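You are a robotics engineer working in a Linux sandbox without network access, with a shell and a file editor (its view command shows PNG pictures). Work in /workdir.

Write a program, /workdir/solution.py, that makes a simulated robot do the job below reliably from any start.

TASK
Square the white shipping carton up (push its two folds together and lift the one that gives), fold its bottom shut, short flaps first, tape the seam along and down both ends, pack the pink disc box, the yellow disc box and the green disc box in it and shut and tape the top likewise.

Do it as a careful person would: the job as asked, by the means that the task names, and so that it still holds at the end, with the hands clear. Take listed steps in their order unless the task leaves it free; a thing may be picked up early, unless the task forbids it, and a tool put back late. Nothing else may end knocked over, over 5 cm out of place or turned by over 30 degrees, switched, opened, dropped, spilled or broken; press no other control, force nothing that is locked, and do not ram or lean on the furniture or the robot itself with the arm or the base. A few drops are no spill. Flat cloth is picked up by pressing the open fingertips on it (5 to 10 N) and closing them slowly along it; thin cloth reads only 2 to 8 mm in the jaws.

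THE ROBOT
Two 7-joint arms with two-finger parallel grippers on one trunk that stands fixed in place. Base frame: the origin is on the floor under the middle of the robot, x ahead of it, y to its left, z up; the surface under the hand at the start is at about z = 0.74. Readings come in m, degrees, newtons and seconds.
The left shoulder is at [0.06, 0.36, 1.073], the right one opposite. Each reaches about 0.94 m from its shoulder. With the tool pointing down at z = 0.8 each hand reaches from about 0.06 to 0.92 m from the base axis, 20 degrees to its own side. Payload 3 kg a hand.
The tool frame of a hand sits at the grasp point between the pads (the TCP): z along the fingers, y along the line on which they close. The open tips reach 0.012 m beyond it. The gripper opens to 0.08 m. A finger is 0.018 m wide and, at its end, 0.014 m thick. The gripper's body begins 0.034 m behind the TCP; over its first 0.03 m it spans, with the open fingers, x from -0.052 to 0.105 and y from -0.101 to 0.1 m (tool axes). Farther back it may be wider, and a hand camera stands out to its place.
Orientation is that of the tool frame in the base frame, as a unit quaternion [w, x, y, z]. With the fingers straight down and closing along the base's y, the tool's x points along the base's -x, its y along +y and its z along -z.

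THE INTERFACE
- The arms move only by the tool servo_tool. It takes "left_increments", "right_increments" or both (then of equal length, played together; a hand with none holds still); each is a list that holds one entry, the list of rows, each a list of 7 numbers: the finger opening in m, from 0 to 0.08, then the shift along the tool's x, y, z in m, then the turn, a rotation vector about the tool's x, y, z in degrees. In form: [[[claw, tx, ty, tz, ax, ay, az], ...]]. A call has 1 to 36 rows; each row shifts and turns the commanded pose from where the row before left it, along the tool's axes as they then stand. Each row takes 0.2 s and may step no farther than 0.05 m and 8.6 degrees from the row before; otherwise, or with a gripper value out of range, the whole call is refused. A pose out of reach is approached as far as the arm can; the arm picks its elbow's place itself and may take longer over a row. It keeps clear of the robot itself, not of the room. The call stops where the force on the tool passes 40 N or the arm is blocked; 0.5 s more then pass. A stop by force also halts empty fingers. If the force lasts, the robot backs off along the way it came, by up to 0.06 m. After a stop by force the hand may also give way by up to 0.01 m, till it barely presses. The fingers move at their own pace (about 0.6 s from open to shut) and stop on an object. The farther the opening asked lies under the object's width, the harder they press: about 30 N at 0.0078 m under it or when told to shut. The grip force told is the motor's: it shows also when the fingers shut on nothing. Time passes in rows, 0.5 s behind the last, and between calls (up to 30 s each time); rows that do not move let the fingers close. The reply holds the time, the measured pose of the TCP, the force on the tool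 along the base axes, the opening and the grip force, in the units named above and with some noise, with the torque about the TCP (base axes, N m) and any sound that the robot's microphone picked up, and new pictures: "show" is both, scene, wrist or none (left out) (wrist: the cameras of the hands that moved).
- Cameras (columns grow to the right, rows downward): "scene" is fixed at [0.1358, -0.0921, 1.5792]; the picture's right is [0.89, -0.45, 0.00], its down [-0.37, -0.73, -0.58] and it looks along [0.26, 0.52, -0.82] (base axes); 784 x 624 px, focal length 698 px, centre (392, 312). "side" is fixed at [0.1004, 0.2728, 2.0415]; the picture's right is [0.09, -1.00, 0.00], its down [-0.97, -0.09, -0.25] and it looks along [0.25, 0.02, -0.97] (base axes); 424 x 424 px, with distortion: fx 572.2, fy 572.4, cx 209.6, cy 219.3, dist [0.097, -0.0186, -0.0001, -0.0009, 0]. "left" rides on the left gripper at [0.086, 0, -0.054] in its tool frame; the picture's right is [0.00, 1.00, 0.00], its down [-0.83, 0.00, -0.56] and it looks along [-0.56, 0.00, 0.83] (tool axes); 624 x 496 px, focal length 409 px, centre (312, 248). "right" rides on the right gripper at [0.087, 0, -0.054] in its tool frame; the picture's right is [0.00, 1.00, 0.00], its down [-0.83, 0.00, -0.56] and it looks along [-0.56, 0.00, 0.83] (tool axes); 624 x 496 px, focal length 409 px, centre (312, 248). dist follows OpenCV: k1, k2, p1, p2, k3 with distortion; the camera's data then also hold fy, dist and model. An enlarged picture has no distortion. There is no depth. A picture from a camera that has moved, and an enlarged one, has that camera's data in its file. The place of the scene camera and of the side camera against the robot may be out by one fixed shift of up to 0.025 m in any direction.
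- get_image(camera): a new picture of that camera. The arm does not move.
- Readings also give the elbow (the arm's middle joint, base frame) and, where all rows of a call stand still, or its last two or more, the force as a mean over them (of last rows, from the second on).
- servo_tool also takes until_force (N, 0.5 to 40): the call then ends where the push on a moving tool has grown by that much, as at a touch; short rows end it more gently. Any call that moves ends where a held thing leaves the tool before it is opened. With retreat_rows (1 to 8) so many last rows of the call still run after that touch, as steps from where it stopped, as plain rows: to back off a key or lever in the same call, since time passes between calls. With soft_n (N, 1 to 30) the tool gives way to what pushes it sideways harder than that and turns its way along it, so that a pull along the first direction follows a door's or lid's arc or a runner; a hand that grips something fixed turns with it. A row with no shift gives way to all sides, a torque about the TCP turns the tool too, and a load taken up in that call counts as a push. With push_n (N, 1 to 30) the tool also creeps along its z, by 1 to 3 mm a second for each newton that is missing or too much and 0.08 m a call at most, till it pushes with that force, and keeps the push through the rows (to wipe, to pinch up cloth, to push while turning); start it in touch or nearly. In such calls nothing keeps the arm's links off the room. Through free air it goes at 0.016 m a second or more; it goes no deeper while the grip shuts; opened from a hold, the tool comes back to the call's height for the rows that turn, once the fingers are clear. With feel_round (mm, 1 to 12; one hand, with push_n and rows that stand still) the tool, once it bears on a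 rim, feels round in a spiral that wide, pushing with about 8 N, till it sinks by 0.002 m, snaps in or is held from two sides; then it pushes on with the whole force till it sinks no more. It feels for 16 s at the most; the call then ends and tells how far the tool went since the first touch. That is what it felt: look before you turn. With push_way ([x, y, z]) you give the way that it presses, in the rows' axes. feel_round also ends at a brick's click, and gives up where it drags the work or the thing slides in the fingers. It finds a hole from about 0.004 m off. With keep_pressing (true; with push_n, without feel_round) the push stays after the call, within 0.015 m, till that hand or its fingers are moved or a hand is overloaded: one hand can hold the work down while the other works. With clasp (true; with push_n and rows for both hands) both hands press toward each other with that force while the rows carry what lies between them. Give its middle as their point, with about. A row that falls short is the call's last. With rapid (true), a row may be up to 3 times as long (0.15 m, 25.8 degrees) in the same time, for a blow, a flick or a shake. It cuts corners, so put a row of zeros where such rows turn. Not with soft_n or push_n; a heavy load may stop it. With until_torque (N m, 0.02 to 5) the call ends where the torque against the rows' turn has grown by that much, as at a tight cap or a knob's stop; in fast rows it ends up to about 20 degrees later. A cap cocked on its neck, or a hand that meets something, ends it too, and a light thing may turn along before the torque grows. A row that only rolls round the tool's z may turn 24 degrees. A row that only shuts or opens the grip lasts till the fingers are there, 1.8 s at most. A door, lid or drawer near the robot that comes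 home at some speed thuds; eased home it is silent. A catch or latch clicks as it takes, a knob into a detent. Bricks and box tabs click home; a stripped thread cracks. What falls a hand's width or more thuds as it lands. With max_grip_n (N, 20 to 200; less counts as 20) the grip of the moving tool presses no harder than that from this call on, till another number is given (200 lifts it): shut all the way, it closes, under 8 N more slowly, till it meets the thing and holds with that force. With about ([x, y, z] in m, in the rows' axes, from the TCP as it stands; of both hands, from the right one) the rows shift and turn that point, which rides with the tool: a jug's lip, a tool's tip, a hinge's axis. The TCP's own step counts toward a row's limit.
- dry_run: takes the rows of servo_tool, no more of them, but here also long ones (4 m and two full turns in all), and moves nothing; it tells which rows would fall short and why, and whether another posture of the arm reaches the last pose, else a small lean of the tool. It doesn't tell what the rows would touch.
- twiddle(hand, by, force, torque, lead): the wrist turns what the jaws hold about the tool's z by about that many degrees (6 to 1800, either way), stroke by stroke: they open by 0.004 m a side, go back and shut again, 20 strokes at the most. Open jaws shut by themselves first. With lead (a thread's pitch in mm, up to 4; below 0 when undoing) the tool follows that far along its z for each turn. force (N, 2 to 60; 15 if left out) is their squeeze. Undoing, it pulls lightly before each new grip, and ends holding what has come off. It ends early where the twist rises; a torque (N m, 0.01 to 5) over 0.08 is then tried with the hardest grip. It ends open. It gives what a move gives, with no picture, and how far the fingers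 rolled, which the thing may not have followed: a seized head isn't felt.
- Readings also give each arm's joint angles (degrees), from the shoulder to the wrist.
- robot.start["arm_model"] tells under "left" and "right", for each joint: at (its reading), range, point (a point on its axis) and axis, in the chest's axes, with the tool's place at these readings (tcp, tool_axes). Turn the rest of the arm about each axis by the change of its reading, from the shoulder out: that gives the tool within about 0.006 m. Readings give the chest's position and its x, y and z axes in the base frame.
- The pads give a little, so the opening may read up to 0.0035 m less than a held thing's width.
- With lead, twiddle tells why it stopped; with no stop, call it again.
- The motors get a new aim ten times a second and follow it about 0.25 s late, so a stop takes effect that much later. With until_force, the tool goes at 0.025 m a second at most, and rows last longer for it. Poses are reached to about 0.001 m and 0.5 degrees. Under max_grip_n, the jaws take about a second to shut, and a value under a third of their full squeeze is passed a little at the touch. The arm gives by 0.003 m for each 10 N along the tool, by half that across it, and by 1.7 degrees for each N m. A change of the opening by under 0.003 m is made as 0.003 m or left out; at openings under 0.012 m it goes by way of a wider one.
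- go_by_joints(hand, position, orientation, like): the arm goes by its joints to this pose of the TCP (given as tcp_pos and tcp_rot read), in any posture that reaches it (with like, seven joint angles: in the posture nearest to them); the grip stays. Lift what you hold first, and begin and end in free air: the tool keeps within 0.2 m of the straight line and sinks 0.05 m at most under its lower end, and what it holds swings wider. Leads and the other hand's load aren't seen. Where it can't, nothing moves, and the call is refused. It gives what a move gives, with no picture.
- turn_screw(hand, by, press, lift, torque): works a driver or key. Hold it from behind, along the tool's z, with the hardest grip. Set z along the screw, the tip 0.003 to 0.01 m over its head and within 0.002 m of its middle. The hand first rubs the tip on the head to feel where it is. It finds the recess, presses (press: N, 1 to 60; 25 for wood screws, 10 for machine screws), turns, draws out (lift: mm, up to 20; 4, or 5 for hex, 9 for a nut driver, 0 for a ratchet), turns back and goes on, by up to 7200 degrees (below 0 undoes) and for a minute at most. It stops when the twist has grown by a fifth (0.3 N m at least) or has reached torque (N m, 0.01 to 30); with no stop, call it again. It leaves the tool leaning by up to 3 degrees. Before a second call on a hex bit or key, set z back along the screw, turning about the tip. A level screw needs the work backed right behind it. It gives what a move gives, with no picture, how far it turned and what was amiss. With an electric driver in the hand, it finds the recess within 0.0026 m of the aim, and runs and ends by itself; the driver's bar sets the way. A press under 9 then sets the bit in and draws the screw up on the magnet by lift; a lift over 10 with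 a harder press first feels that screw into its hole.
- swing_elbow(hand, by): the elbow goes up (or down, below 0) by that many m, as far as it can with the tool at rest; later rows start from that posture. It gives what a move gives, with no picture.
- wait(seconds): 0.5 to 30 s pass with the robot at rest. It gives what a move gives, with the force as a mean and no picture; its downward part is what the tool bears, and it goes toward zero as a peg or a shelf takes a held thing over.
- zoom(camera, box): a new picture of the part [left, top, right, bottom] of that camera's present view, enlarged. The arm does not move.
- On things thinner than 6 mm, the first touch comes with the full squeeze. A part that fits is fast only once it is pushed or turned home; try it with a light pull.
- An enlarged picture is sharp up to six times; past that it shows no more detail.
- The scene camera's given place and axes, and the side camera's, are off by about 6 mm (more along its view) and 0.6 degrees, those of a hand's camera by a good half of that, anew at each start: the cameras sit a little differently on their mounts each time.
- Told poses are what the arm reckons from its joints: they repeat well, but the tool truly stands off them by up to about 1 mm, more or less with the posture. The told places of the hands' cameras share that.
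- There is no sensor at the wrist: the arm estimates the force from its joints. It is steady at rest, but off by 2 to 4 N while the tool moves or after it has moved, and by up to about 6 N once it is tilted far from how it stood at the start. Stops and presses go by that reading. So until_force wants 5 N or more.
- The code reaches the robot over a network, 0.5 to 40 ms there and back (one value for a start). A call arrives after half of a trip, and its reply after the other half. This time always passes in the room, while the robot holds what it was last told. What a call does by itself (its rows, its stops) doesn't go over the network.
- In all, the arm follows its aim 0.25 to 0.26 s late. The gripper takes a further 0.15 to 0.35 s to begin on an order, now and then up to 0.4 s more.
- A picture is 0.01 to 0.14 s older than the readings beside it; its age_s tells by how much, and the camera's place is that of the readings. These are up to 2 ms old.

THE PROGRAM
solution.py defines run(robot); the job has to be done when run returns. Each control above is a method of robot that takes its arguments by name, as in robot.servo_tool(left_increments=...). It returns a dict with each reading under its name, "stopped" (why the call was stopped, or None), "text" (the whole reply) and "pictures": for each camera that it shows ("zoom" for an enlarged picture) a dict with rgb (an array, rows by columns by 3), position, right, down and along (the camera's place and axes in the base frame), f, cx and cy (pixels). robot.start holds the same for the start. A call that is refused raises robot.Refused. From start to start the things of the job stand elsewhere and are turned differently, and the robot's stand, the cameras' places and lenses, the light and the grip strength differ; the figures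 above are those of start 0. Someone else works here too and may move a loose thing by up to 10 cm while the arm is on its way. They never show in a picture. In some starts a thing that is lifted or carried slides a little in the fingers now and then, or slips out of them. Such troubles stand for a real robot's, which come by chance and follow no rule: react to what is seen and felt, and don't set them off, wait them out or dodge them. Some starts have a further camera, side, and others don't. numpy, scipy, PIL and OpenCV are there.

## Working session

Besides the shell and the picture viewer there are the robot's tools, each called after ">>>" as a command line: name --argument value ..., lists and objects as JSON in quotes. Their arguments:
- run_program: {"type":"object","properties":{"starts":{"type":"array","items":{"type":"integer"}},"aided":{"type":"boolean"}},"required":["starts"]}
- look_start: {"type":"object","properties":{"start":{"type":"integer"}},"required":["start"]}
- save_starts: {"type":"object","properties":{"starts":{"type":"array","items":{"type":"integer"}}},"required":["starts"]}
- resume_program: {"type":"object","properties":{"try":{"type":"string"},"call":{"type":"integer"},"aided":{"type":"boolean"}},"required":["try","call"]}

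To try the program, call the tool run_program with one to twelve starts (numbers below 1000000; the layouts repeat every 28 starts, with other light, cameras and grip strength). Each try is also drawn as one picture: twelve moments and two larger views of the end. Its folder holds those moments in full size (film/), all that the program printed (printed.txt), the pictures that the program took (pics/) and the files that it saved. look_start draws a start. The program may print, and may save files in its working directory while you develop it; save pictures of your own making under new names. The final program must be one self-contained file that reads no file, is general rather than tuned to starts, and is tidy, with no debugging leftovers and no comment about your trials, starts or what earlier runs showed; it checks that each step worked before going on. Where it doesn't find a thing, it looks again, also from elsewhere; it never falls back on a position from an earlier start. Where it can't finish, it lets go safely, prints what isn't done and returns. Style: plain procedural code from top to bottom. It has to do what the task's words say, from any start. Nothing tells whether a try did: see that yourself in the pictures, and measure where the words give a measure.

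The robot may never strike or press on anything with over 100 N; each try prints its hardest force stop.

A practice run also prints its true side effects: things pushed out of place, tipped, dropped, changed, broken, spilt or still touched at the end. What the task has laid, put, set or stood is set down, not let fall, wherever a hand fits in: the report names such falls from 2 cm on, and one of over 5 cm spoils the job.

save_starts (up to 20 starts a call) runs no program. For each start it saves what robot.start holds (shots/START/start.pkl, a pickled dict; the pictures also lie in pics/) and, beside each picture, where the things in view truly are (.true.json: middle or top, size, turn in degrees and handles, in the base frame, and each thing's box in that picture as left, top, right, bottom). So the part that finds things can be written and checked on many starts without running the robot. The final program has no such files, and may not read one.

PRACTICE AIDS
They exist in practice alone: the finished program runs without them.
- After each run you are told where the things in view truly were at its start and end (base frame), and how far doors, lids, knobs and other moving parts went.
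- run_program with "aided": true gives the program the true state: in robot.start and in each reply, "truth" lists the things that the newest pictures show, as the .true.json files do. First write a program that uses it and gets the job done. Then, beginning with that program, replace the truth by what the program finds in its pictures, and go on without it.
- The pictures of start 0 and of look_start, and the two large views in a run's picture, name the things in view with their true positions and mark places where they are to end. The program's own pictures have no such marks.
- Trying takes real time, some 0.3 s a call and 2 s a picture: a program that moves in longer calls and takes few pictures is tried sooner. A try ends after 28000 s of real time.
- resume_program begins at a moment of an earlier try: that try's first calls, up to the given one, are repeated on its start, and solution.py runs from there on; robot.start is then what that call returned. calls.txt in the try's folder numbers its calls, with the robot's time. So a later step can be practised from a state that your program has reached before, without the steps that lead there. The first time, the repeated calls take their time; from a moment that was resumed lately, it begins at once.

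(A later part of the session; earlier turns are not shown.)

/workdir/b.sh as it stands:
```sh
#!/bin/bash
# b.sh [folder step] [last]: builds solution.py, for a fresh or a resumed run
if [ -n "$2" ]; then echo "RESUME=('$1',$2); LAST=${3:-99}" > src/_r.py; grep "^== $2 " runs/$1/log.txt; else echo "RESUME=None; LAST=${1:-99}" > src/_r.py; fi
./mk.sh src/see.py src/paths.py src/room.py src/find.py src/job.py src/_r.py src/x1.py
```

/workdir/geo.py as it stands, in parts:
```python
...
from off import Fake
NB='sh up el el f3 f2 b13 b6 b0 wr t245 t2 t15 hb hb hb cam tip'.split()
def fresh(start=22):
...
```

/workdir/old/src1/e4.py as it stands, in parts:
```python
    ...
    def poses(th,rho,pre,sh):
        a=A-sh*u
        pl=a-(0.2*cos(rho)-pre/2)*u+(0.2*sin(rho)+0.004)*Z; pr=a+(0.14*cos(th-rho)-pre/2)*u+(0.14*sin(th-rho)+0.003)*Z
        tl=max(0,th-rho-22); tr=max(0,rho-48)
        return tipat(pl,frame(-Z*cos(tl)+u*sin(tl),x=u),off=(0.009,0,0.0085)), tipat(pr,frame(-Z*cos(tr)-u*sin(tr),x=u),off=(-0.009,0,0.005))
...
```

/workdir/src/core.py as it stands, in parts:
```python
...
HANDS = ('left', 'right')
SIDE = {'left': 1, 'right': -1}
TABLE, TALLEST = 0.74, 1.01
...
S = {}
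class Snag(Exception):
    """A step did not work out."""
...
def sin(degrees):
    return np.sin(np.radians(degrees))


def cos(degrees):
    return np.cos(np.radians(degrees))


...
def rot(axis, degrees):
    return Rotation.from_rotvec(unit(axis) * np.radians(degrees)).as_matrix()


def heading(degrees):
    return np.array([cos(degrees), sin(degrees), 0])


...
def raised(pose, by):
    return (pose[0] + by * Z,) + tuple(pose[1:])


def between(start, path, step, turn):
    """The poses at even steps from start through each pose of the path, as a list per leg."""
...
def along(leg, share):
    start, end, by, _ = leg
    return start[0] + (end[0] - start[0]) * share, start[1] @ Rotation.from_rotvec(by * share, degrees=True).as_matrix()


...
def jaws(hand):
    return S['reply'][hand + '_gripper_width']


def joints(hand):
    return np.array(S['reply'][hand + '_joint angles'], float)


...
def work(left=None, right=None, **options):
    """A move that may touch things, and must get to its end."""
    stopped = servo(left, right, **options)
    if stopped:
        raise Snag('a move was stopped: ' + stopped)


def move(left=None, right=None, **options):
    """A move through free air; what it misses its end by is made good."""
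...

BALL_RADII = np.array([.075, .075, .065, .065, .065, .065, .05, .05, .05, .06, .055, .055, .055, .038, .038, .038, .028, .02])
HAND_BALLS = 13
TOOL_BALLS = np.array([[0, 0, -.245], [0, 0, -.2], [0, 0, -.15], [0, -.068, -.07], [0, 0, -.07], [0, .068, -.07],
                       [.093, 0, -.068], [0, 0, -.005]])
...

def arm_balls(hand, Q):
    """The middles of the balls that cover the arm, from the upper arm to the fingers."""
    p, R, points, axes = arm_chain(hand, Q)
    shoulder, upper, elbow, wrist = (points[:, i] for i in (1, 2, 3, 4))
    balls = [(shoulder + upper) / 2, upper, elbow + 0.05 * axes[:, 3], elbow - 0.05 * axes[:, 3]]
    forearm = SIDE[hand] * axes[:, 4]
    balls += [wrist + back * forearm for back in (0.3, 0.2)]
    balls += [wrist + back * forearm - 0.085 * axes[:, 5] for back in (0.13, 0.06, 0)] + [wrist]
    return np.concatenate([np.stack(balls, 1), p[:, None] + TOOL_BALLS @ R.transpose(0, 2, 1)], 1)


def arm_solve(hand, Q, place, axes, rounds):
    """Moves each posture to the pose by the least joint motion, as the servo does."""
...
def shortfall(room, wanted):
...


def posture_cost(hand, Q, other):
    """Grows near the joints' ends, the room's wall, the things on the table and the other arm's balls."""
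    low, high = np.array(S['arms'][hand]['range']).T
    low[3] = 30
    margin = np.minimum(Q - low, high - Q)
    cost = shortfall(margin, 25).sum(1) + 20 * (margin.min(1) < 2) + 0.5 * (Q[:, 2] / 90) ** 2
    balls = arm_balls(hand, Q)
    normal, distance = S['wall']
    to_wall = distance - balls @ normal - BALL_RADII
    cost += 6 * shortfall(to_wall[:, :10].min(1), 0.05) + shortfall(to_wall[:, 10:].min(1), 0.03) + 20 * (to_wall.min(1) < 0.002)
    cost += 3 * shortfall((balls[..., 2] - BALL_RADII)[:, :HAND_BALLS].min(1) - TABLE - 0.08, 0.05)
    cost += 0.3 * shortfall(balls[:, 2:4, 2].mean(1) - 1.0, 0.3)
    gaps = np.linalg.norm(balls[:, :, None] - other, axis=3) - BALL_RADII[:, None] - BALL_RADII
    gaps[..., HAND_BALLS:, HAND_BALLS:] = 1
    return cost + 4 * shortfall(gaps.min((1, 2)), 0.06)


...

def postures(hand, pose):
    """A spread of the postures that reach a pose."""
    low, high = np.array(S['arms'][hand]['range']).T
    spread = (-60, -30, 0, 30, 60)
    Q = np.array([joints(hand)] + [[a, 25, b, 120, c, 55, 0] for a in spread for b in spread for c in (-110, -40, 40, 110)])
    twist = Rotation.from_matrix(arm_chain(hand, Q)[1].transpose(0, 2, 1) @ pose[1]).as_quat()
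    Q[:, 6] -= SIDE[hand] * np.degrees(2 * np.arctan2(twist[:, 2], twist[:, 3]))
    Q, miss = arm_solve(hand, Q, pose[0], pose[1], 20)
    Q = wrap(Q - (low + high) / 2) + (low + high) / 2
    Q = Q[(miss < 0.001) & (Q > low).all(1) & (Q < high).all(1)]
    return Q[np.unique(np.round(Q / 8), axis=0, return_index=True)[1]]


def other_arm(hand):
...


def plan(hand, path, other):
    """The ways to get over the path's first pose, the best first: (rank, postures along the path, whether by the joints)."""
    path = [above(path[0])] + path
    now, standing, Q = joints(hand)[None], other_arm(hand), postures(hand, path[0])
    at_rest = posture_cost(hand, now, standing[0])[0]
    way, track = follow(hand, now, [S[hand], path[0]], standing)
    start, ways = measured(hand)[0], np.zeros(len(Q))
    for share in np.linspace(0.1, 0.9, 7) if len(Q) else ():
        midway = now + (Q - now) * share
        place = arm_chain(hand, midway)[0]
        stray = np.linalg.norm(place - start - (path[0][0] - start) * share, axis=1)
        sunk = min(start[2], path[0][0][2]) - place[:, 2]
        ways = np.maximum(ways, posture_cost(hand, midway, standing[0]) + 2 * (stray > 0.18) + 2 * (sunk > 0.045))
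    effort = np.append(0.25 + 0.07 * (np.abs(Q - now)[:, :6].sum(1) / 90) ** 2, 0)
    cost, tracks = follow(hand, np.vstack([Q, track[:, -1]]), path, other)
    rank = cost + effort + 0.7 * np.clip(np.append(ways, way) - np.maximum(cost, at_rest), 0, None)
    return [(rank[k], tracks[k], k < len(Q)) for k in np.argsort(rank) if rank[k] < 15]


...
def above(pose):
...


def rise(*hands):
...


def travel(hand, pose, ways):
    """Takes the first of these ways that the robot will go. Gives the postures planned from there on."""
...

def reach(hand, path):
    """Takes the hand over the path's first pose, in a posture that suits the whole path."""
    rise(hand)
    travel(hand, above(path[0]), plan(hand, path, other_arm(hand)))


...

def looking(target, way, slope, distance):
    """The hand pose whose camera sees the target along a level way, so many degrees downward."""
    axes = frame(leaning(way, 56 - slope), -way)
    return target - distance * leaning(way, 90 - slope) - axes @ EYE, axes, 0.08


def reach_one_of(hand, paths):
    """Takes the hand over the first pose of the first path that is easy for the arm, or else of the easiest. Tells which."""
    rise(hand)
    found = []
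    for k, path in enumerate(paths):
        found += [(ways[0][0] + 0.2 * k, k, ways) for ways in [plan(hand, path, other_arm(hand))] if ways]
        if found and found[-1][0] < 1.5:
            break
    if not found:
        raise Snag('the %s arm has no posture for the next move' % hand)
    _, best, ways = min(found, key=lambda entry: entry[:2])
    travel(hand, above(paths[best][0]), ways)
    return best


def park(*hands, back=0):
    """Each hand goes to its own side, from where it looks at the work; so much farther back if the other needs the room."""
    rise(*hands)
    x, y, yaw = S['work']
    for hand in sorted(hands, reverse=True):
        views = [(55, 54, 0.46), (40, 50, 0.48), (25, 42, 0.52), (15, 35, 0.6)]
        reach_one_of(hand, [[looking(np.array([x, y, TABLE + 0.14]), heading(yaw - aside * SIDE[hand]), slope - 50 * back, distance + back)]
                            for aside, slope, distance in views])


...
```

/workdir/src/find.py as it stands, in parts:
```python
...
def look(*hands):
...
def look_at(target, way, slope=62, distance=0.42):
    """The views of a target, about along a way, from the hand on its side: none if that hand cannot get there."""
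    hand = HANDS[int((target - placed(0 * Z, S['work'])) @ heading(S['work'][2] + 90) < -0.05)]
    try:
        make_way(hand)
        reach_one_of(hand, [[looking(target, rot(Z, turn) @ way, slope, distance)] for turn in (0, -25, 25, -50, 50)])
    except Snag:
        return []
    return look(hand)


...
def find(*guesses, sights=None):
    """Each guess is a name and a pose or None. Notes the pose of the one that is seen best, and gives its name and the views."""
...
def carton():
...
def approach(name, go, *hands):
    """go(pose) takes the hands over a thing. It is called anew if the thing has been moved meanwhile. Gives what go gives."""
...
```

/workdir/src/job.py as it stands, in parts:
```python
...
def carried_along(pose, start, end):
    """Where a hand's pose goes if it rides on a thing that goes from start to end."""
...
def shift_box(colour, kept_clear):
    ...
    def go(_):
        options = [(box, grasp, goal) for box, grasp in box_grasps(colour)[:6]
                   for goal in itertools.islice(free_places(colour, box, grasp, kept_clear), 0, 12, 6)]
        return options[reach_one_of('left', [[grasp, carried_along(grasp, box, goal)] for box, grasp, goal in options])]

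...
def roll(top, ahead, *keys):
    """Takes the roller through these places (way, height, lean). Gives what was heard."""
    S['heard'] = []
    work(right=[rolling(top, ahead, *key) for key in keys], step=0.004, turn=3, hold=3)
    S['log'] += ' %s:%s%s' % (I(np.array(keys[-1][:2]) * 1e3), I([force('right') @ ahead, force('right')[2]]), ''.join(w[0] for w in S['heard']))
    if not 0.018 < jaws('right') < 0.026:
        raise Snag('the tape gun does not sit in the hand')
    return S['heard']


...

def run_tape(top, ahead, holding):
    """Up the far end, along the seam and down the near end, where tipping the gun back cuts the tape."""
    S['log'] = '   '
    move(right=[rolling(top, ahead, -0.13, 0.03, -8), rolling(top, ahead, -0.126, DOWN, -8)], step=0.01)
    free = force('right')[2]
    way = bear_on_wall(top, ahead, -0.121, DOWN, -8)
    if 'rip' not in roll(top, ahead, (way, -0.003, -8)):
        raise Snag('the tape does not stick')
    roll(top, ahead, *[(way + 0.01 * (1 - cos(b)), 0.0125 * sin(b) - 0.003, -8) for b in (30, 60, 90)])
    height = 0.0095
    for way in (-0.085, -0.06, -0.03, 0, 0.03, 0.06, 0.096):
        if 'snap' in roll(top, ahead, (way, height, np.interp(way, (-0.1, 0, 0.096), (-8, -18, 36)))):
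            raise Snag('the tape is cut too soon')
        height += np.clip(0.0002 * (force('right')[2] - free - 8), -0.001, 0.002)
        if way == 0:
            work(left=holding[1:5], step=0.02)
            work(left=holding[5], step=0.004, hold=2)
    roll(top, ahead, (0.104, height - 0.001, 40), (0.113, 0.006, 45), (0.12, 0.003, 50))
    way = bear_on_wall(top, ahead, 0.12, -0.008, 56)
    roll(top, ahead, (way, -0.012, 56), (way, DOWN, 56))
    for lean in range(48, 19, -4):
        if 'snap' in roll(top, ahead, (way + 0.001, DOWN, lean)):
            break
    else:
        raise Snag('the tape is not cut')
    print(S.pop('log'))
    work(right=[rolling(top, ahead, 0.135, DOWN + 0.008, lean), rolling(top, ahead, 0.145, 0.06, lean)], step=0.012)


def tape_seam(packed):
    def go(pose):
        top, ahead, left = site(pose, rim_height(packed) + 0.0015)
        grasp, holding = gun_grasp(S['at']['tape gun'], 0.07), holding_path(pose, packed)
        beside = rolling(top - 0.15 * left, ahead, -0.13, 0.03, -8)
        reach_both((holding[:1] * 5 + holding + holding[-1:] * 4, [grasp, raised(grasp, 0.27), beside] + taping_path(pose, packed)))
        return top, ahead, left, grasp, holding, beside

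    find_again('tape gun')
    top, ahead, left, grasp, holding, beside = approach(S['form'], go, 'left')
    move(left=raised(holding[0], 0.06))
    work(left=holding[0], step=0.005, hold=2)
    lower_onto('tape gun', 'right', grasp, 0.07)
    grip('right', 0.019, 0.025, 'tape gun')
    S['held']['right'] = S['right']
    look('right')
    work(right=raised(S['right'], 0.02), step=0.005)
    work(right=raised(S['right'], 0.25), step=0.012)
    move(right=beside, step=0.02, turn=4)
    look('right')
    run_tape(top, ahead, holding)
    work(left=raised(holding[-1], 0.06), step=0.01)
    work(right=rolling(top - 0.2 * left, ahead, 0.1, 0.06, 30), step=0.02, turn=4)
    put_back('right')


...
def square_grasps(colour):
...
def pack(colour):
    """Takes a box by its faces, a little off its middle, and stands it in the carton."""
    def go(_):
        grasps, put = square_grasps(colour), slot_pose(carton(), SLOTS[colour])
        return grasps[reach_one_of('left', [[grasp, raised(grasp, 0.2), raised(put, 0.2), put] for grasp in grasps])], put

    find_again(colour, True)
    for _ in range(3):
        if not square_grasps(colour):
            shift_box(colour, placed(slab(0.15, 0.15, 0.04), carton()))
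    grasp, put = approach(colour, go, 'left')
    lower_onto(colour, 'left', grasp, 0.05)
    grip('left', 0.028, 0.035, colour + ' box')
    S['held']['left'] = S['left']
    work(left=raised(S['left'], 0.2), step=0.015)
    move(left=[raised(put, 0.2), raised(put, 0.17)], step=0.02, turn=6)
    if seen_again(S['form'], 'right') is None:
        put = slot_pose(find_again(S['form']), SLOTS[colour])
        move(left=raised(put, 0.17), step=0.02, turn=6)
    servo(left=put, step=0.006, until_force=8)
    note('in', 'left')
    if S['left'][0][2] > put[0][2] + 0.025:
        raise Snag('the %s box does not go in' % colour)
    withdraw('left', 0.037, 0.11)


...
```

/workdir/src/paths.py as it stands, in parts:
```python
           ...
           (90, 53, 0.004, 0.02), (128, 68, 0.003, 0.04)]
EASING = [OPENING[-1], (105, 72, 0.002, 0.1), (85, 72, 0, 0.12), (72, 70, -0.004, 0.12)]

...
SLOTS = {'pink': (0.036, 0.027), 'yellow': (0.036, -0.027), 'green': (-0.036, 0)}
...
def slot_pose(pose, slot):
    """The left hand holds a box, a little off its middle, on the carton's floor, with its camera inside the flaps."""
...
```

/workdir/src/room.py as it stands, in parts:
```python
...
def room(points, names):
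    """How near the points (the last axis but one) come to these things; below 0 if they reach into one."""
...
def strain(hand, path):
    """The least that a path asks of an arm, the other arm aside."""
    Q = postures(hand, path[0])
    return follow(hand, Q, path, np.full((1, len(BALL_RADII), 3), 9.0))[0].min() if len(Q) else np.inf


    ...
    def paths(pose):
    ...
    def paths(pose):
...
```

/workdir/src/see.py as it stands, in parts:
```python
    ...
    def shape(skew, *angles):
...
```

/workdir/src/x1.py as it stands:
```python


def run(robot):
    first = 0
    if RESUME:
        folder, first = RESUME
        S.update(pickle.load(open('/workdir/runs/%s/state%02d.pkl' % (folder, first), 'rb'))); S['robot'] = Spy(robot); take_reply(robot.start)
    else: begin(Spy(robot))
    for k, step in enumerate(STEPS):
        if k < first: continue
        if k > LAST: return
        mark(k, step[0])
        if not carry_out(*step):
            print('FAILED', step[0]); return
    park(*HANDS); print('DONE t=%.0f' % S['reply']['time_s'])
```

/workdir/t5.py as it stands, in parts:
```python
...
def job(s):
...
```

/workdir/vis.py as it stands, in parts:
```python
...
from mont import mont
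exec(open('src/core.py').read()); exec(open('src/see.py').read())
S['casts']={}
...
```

View /workdir/runs/065_start9/film.png

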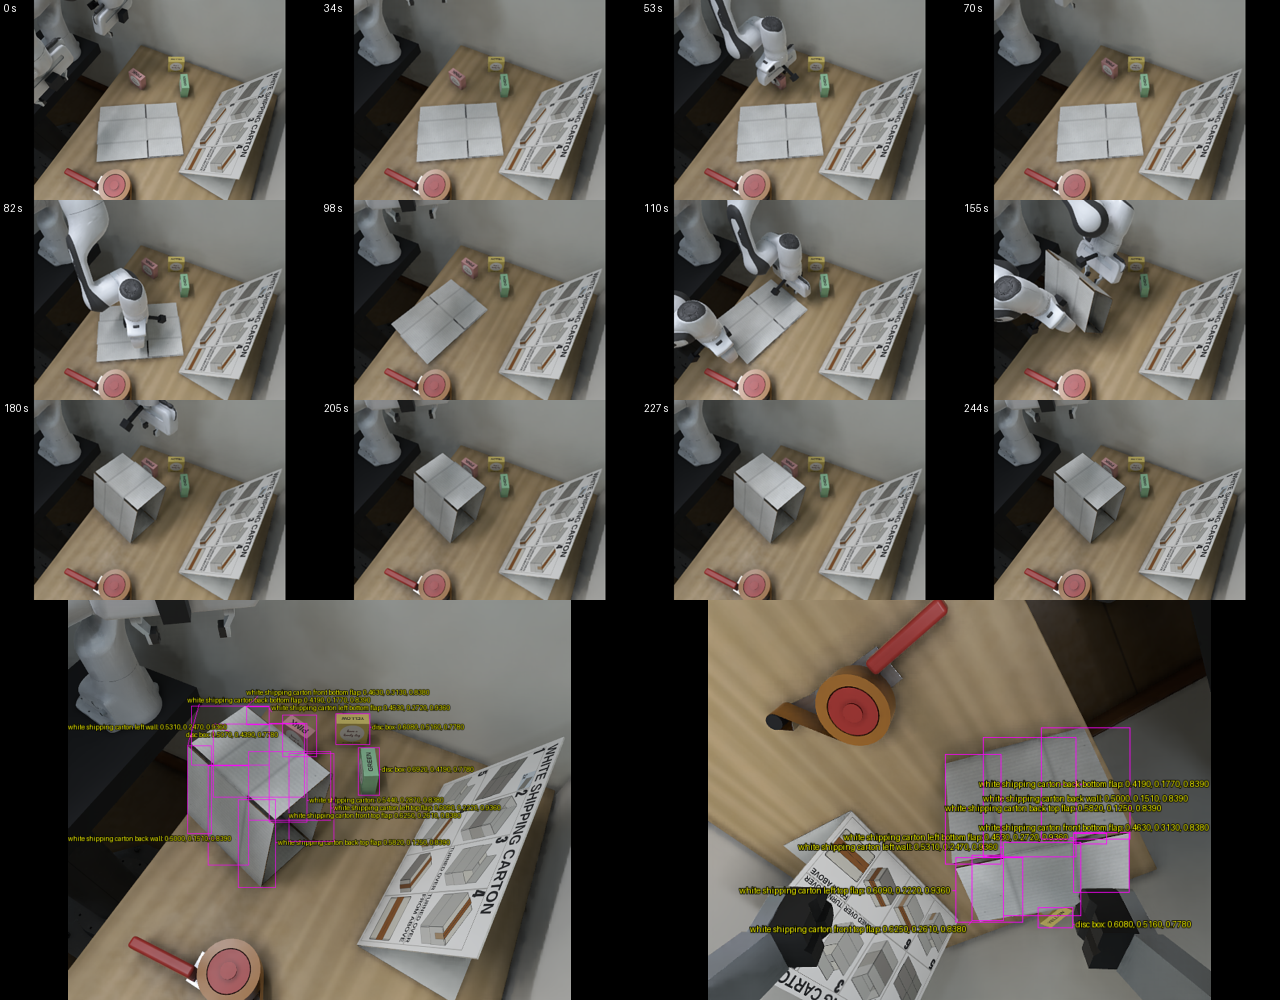

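```bash
cd /workdir; python3 - <<'E'
p='src/core.py'; s=open(p).read()
def rep(a,b,n=1):
    global s
    assert s.count(a)>=1,a
    s=s.replace(a,b)
rep("""BALL_RADII = np.array([.075, .075, .065, .065, .065, .065, .05, .05, .05, .06, .055, .055, .055, .038, .038, .038, .028, .02])
HAND_BALLS = 13
""","""# Balls that cover an arm: its shoulder, then its links, its wrist and its hand from these numbers on.
BALL_RADII = np.array([75, 75, 75, 75, 75, 65, 65, 65, 65, 50, 50, 50, 60, 55, 55, 55, 38, 38, 38, 28, 20]) / 1000
LINKS, WRIST, HAND = 3, 13, 16
""")
rep('''"""The middles of the balls that cover the arm, from the upper arm to the fingers."""
''','')
s=s.replace("def arm_balls(hand, Q):\n        p,","def arm_balls(hand, Q):\n    p,")
rep("""    balls = [(shoulder + upper) / 2, upper,""","""    balls = [shoulder - 0.12 * Z, shoulder + 0.06 * axes[:, 1], shoulder - 0.06 * axes[:, 1]]
    balls += [(shoulder + upper) / 2, upper,""")
a=s.index("def posture_cost"); b=s.index("def postures(")
s=s[:a]+'''def posture_cost(hand, Q, other, paired=False):
    """Grows near the joints' ends, the room's wall, the things on the table and the other arm's balls.
    Hands that work as a pair may come near each other."""
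    low, high = np.array(S['arms'][hand]['range']).T
    low[3] = 30
    margin = np.minimum(Q - low, high - Q)
    cost = shortfall(margin, 25).sum(1) + 20 * (margin.min(1) < 2) + 0.5 * (Q[:, 2] / 90) ** 2
    balls = arm_balls(hand, Q)
    normal, distance = S['wall']
    to_wall = distance - balls @ normal - BALL_RADII
    cost += 6 * shortfall(to_wall[:, LINKS:WRIST].min(1), 0.05) + shortfall(to_wall[:, WRIST:].min(1), 0.03)
    cost += 3 * shortfall((balls[..., 2] - BALL_RADII)[:, LINKS:HAND].min(1) - TABLE - 0.08, 0.05)
    cost += 0.3 * shortfall(balls[:, 5:7, 2].mean(1) - 1.0, 0.3)
    gaps = np.linalg.norm(balls[:, :, None] - other, axis=3) - BALL_RADII[:, None] - BALL_RADII
    gaps[..., HAND:, HAND:] += 1 if paired else -0.015
    return cost + 4 * shortfall(gaps.min((1, 2)), 0.06) + 20 * (to_wall[:, LINKS:].min(1) < 0.002)


def follow(hand, Q, path, other):
    """The worst cost of each posture as the servo leads it along the path, and the postures at the path's poses.
    The other arm's balls are given for each pose if the hands work as a pair, or once if it stands still."""
    paired, other = len(other) > 1, np.broadcast_to(other, (len(path),) + other.shape[1:])
    worst, track = posture_cost(hand, Q, other[0], paired), [Q]
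    for k, leg in enumerate(between(path[0], path[1:], 0.04, 10)):
        for i in range(leg[3]):
            share, before = (i + 1) / leg[3], Q
            Q, miss = arm_solve(hand, Q, *along(leg, share), 3)
            jump = np.clip(np.abs(Q - before).max(1) / 22 - 1, 0, None)
            cost = posture_cost(hand, Q, other[k] * (1 - share) + other[k + 1] * share, paired)
            worst = np.maximum(worst, cost + 1000 * miss * (miss > 0.001) + 3 * jump)
        track.append(Q)
    return worst, np.stack(track, 1)


'''+s[b:]
rep('''def plan(hand, path, other):
    """The ways to get over the path's first pose, the best first: (rank, postures along the path, whether by the joints)."""
    path = [above(path[0])] + path
    now, standing, Q = joints(hand)[None], other_arm(hand), postures(hand, path[0])
''','''def other_shoulder(hand):
    return other_arm(hand) + 9 * (np.arange(len(BALL_RADII)) >= LINKS)[:, None]


def plan(hand, path, standing, working=None):
    """The ways to get to the path's first pose, the best first: (rank, postures along the path, whether by the joints).
    The other arm's balls are given as it stands meanwhile, and as it then works along the path, if it does."""
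    now, Q = joints(hand)[None], postures(hand, path[0])
''')
rep("track[:, -1]]), path, other)","track[:, -1]]), path, standing if working is None else working)")
a=s.index("def reach(hand"); b=s.index("def looking(")
s=s[:a]+'''def apart(right, left):
    """The right hand's pose, taken so far to its side that both hands can turn freely."""
    ahead, aside, _ = (left[0] - right[0]) @ rot(Z, S['work'][2])
    by = np.sqrt(0.32 ** 2 - ahead ** 2) - aside if abs(ahead) < 0.32 else 0
    return (right[0] - max(by, 0) * heading(S['work'][2] + 90),) + right[1:]


def reach_both(*choices):
    """Takes both hands over the first poses of two paths that are gone in step, in postures that suit the whole paths.
    Of several such pairs it takes the easiest, and tells which."""
    rise(*HANDS)
    found = []
    for k, (left, right) in enumerate(choices):
        left, right = [above(left[0])] * 2 + left, [apart(above(right[0]), left[0]), above(right[0])] + right
        for rank, track, _ in plan('left', left, other_shoulder('left'))[:4]:
            ways = plan('right', right, other_arm('right'), arm_balls('left', track))
            found += [(rank + ways[0][0], k, left, right, ways)] if ways else []
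    if not found:
        raise Snag('the arms have no postures for the next move')
    _, best, left, right, ways = min(found, key=lambda entry: entry[0])
    track = travel('right', right[0], ways)
    travel('left', left[0], plan('left', left, other_arm('left'), arm_balls('right', track)))
    move(right=right[1])
    return best


'''+s[b:]
rep('''def reach_one_of(hand, paths):
    """Takes the hand over the first pose of the first path that is easy for the arm, or else of the easiest. Tells which."""''','''def reach(hand, *paths):
    """Takes the hand over the first pose of a path, in a posture that suits the whole path.
    Of several it takes the first that is easy for the arm, or else the easiest, and tells which."""''')
rep("[plan(hand, path, other_arm(hand))]","[plan(hand, [above(path[0])] + path, other_arm(hand))]")
rep('''    x, y, yaw = S['work']
    for hand in sorted(hands, reverse=True):
        views = [(55, 54, 0.46), (40, 50, 0.48), (25, 42, 0.52), (15, 35, 0.6)]
        reach_one_of(hand, [[looking(np.array([x, y, TABLE + 0.14]), heading(yaw - aside * SIDE[hand]), slope - 50 * back, distance + back)]
                            for aside, slope, distance in views])''','''    if 'right' in hands and apart(S['right'], S['left'])[0][1] < S['right'][0][1]:
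        work(right=apart(S['right'], S['left']))
    x, y, yaw = S['work']
    for hand in sorted(hands, reverse=True):
        reach(hand, *([looking(np.array([x, y, TABLE + 0.14]), heading(yaw - aside * SIDE[hand]), slope - 50 * back, distance + back)]
                      for aside, slope, distance in ((55, 52, 0.48), (40, 49, 0.5), (25, 42, 0.52), (15, 35, 0.6))))''')
open(p,'w').write(s)

p='src/room.py'; s=open(p).read()
rep('''"""The least that a path asks of an arm, the other arm aside."""''','''"""The least that a path asks of an arm, if the other arm is out of the way."""''')
rep("np.full((1, len(BALL_RADII), 3), 9.0)","other_shoulder(hand)")
open(p,'w').write(s)

p='src/find.py'; s=open(p).read()
rep("reach_one_of(hand, [[looking(target, rot(Z, turn) @ way, slope, distance)] for turn in (0, -25, 25, -50, 50)])","reach(hand, *([looking(target, rot(Z, turn) @ way, slope, distance)] for turn in (0, -25, 25, -50, 50)))")
open(p,'w').write(s)

p='src/paths.py'; s=open(p).read()
rep("(85, 72, 0, 0.12), (72, 70, -0.004, 0.12)]","(85, 72, 0, 0.12), (75, 70, -0.004, 0.12)]")
open(p,'w').write(s)

p='src/job.py'; s=open(p).read()
rep("options[reach_one_of('left', [[grasp, carried_along(grasp, box, goal)] for box, grasp, goal in options])]","options[reach('left', *([grasp, carried_along(grasp, box, goal)] for box, grasp, goal in options))]")
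rep("""        grasps, put = square_grasps(colour), slot_pose(carton(), SLOTS[colour])
        return grasps[reach_one_of('left', [[grasp, raised(grasp, 0.2), raised(put, 0.2), put] for grasp in grasps])], put
""","""        grasps = square_grasps(colour)
        return grasps[reach('left', *([grasp, above(grasp), above(put), put] for grasp in grasps), *([grasp] for grasp in grasps)) % len(grasps)]
""")
rep("""    grasp, put = approach(colour, go, 'left')
""","""    put = slot_pose(carton(), SLOTS[colour])
    grasp = approach(colour, go, 'left')
""")
rep("""    work(left=raised(S['left'], 0.2), step=0.015)
    move(left=[raised(put, 0.2), raised(put, 0.17)], step=0.02, turn=6)
""","""    work(left=above(S['left']), step=0.015)
    reach('left', [put])
    move(left=raised(put, 0.17), step=0.02)
""")
rep("""    if 'rip' not in roll(top, ahead, (way, -0.003, -8)):
        raise Snag('the tape does not stick')
    roll(top, ahead, *[(way + 0.01 * (1 - cos(b)), 0.0125 * sin(b) - 0.003, -8) for b in (30, 60, 90)])
    height = 0.0095
""","""    if 'rip' not in roll(top, ahead, (way, -0.003, -8), (way - 0.001, 0.007, -8)):
        raise Snag('the tape does not stick')
    roll(top, ahead, (way + 0.003, 0.014, -8), (-0.093, 0.014, -8))
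    height = 0.0105
""")
rep("""    if not 0.018 < jaws('right') < 0.026:""","""    if not 0.018 < jaws('right') < 0.03:""")
rep("""    look('right')
    work(right=raised(S['right'], 0.02)""","""    work(right=raised(S['right'], 0.02)""")
rep("""    look('right')
    run_tape""","""    run_tape""")
open(p,'w').write(s)
E
grep -n "reach_one_of\|HAND_BALLS" src/*.py; sed -i "s/^NB='sh up/NB='col s1 s2 sh up/" geo.py; time python3 t5.py 0 2 3 9 17 27 7 11 19 26 2>&1 | cut -c1-220
```

```text
 0 | work 429,66,6 4.0+5.3 n=50 gaps 121,127,228,9,14 1.3,2.3,0.3,0.2,0.5,0.0,0.7,0.0 20s | flat 454,189,10>435,210,20 5.0+2.3 n=19 gaps 24,34,135,5,29 0.0,1.3,1.1 7s
 2 | work 559,140,0 0.4+1.0 n=11 gaps 24,37,134,55,124 0.1,0.6,0.2,0.0,0.0,0.0,0.0,0.0 6s | flat 555,97,2>577,137,-24 2.7+1.7 n=31 gaps -16,33,58,38,143 0.0,0.6,1.1 9s
 3 | work 473,158,20 0.4+2.9 n=20 gaps 25,65,109,45,29 0.3,0.2,0.6,0.3,0.6,0.0,0.8,0.0 9s | flat 500,120,-38>429,136,2 0.6+1.8 n=17 gaps 53,40,108,47,122 0.0,0.7,1.0 7s
 9 | work 569,75,0 0.9+0.6 n=11 gaps 33,128,107,19,56 0.1,0.3,0.0,0.1,0.0,0.0,0.0,0.1 6s | flat 608,153,-59>560,150,-35 3.1+1.7 n=9 gaps 18,106,24,14,70 0.0,0.6,1.1 7s
17 | work 526,126,2 0.2+0.9 n=17 gaps 98,137,30,41,97 0.1,0.7,0.0,0.0,0.0,0.0,0.0,0.0 8s | flat 563,188,12>495,146,2 0.9+1.6 n=17 gaps 117,133,40,17,165 0.0,0.6,1.0 8s
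27 | work 469,185,12 1.0+2.0 n=25 gaps 22,47,50,51,20 0.1,0.3,0.1,0.1,0.6,0.0,0.7,0.0 12s | flat 516,286,-11>460,140,5 0.4+1.7 n=16 gaps 75,28,111,35,83 0.0,0.6,1.0 7s
 7 | work 487,129,12 0.8+1.7 n=19 gaps 22,132,79,41,19 0.2,0.3,0.1,0.3,0.3,0.0,0.5,0.0 10s | flat 492,137,-21>460,105,5 0.3+1.7 n=36 gaps 42,126,137,40,112 0.0,0.6,1.0 10s
11 | work 560,97,2 0.5+0.6 n=18 gaps 104,38,66,22,66 0.1,0.3,0.0,0.1,0.0,0.0,0.0,0.0 9s | flat 583,142,-39>664,223,-4 3.5+1.7 n=15 gaps 117,43,-16,29,35 0.0,0.6,1.1 7s
19 | work 497,86,7 0.4+1.8 n=12 gaps 24,140,214,31,100 0.4,0.5,0.0,0.5,0.1,0.0,0.2,0.0 6s | flat 672,201,2>558,178,-34 1.9+1.8 n=16 gaps 84,71,41,28,46 0.2,0.6,1.1 7s
26 | work 546,142,6 0.3+0.9 n=22 gaps 44,38,150,40,53 0.5,0.2,0.0,0.1,0.0,0.0,0.0,0.0 10s | flat 610,152,4>510,145,0 1.0+1.6 n=12 gaps 34,55,109,17,151 0.0,0.6,1.0 7s
real	1m33.491s
user	2m51.416s
sys	0m4.225s
```

```bash
cd /workdir; ./b.sh; cat > rep.sh <<'E'
#!/bin/bash
# rep.sh [run number]: the troubles in each try of the newest (or that) run
N=${1:-$(ls runs | tail -1 | cut -c1-3)}
for d in $(ls -dv runs/${N}_*); do echo "## $d: $(grep -E '^(DONE|FAILED)' $d/log.txt) $(grep '^==' $d/log.txt | tail -1 | cut -d' ' -f2) $(grep -E '^   (work|flat) ' $d/log.txt | awk '{printf "%s %s %s ", $1,$2,$3}')"; grep -E "SNAG|!!|shift|snag\]" $d/log.txt | grep -v "heard: snap" | sed -e 's/Trouble while trying to //; s/(the readings are from after the stop)//; s/the force on the tool passed its limit at//; s/out of reach, approached as far as the arm can//; s/; the command.*//' | awk '!s[$0]++' | cut -c1-${2:-190} | head -${3:-6}; done; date
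E
```

```text
(no output)
```

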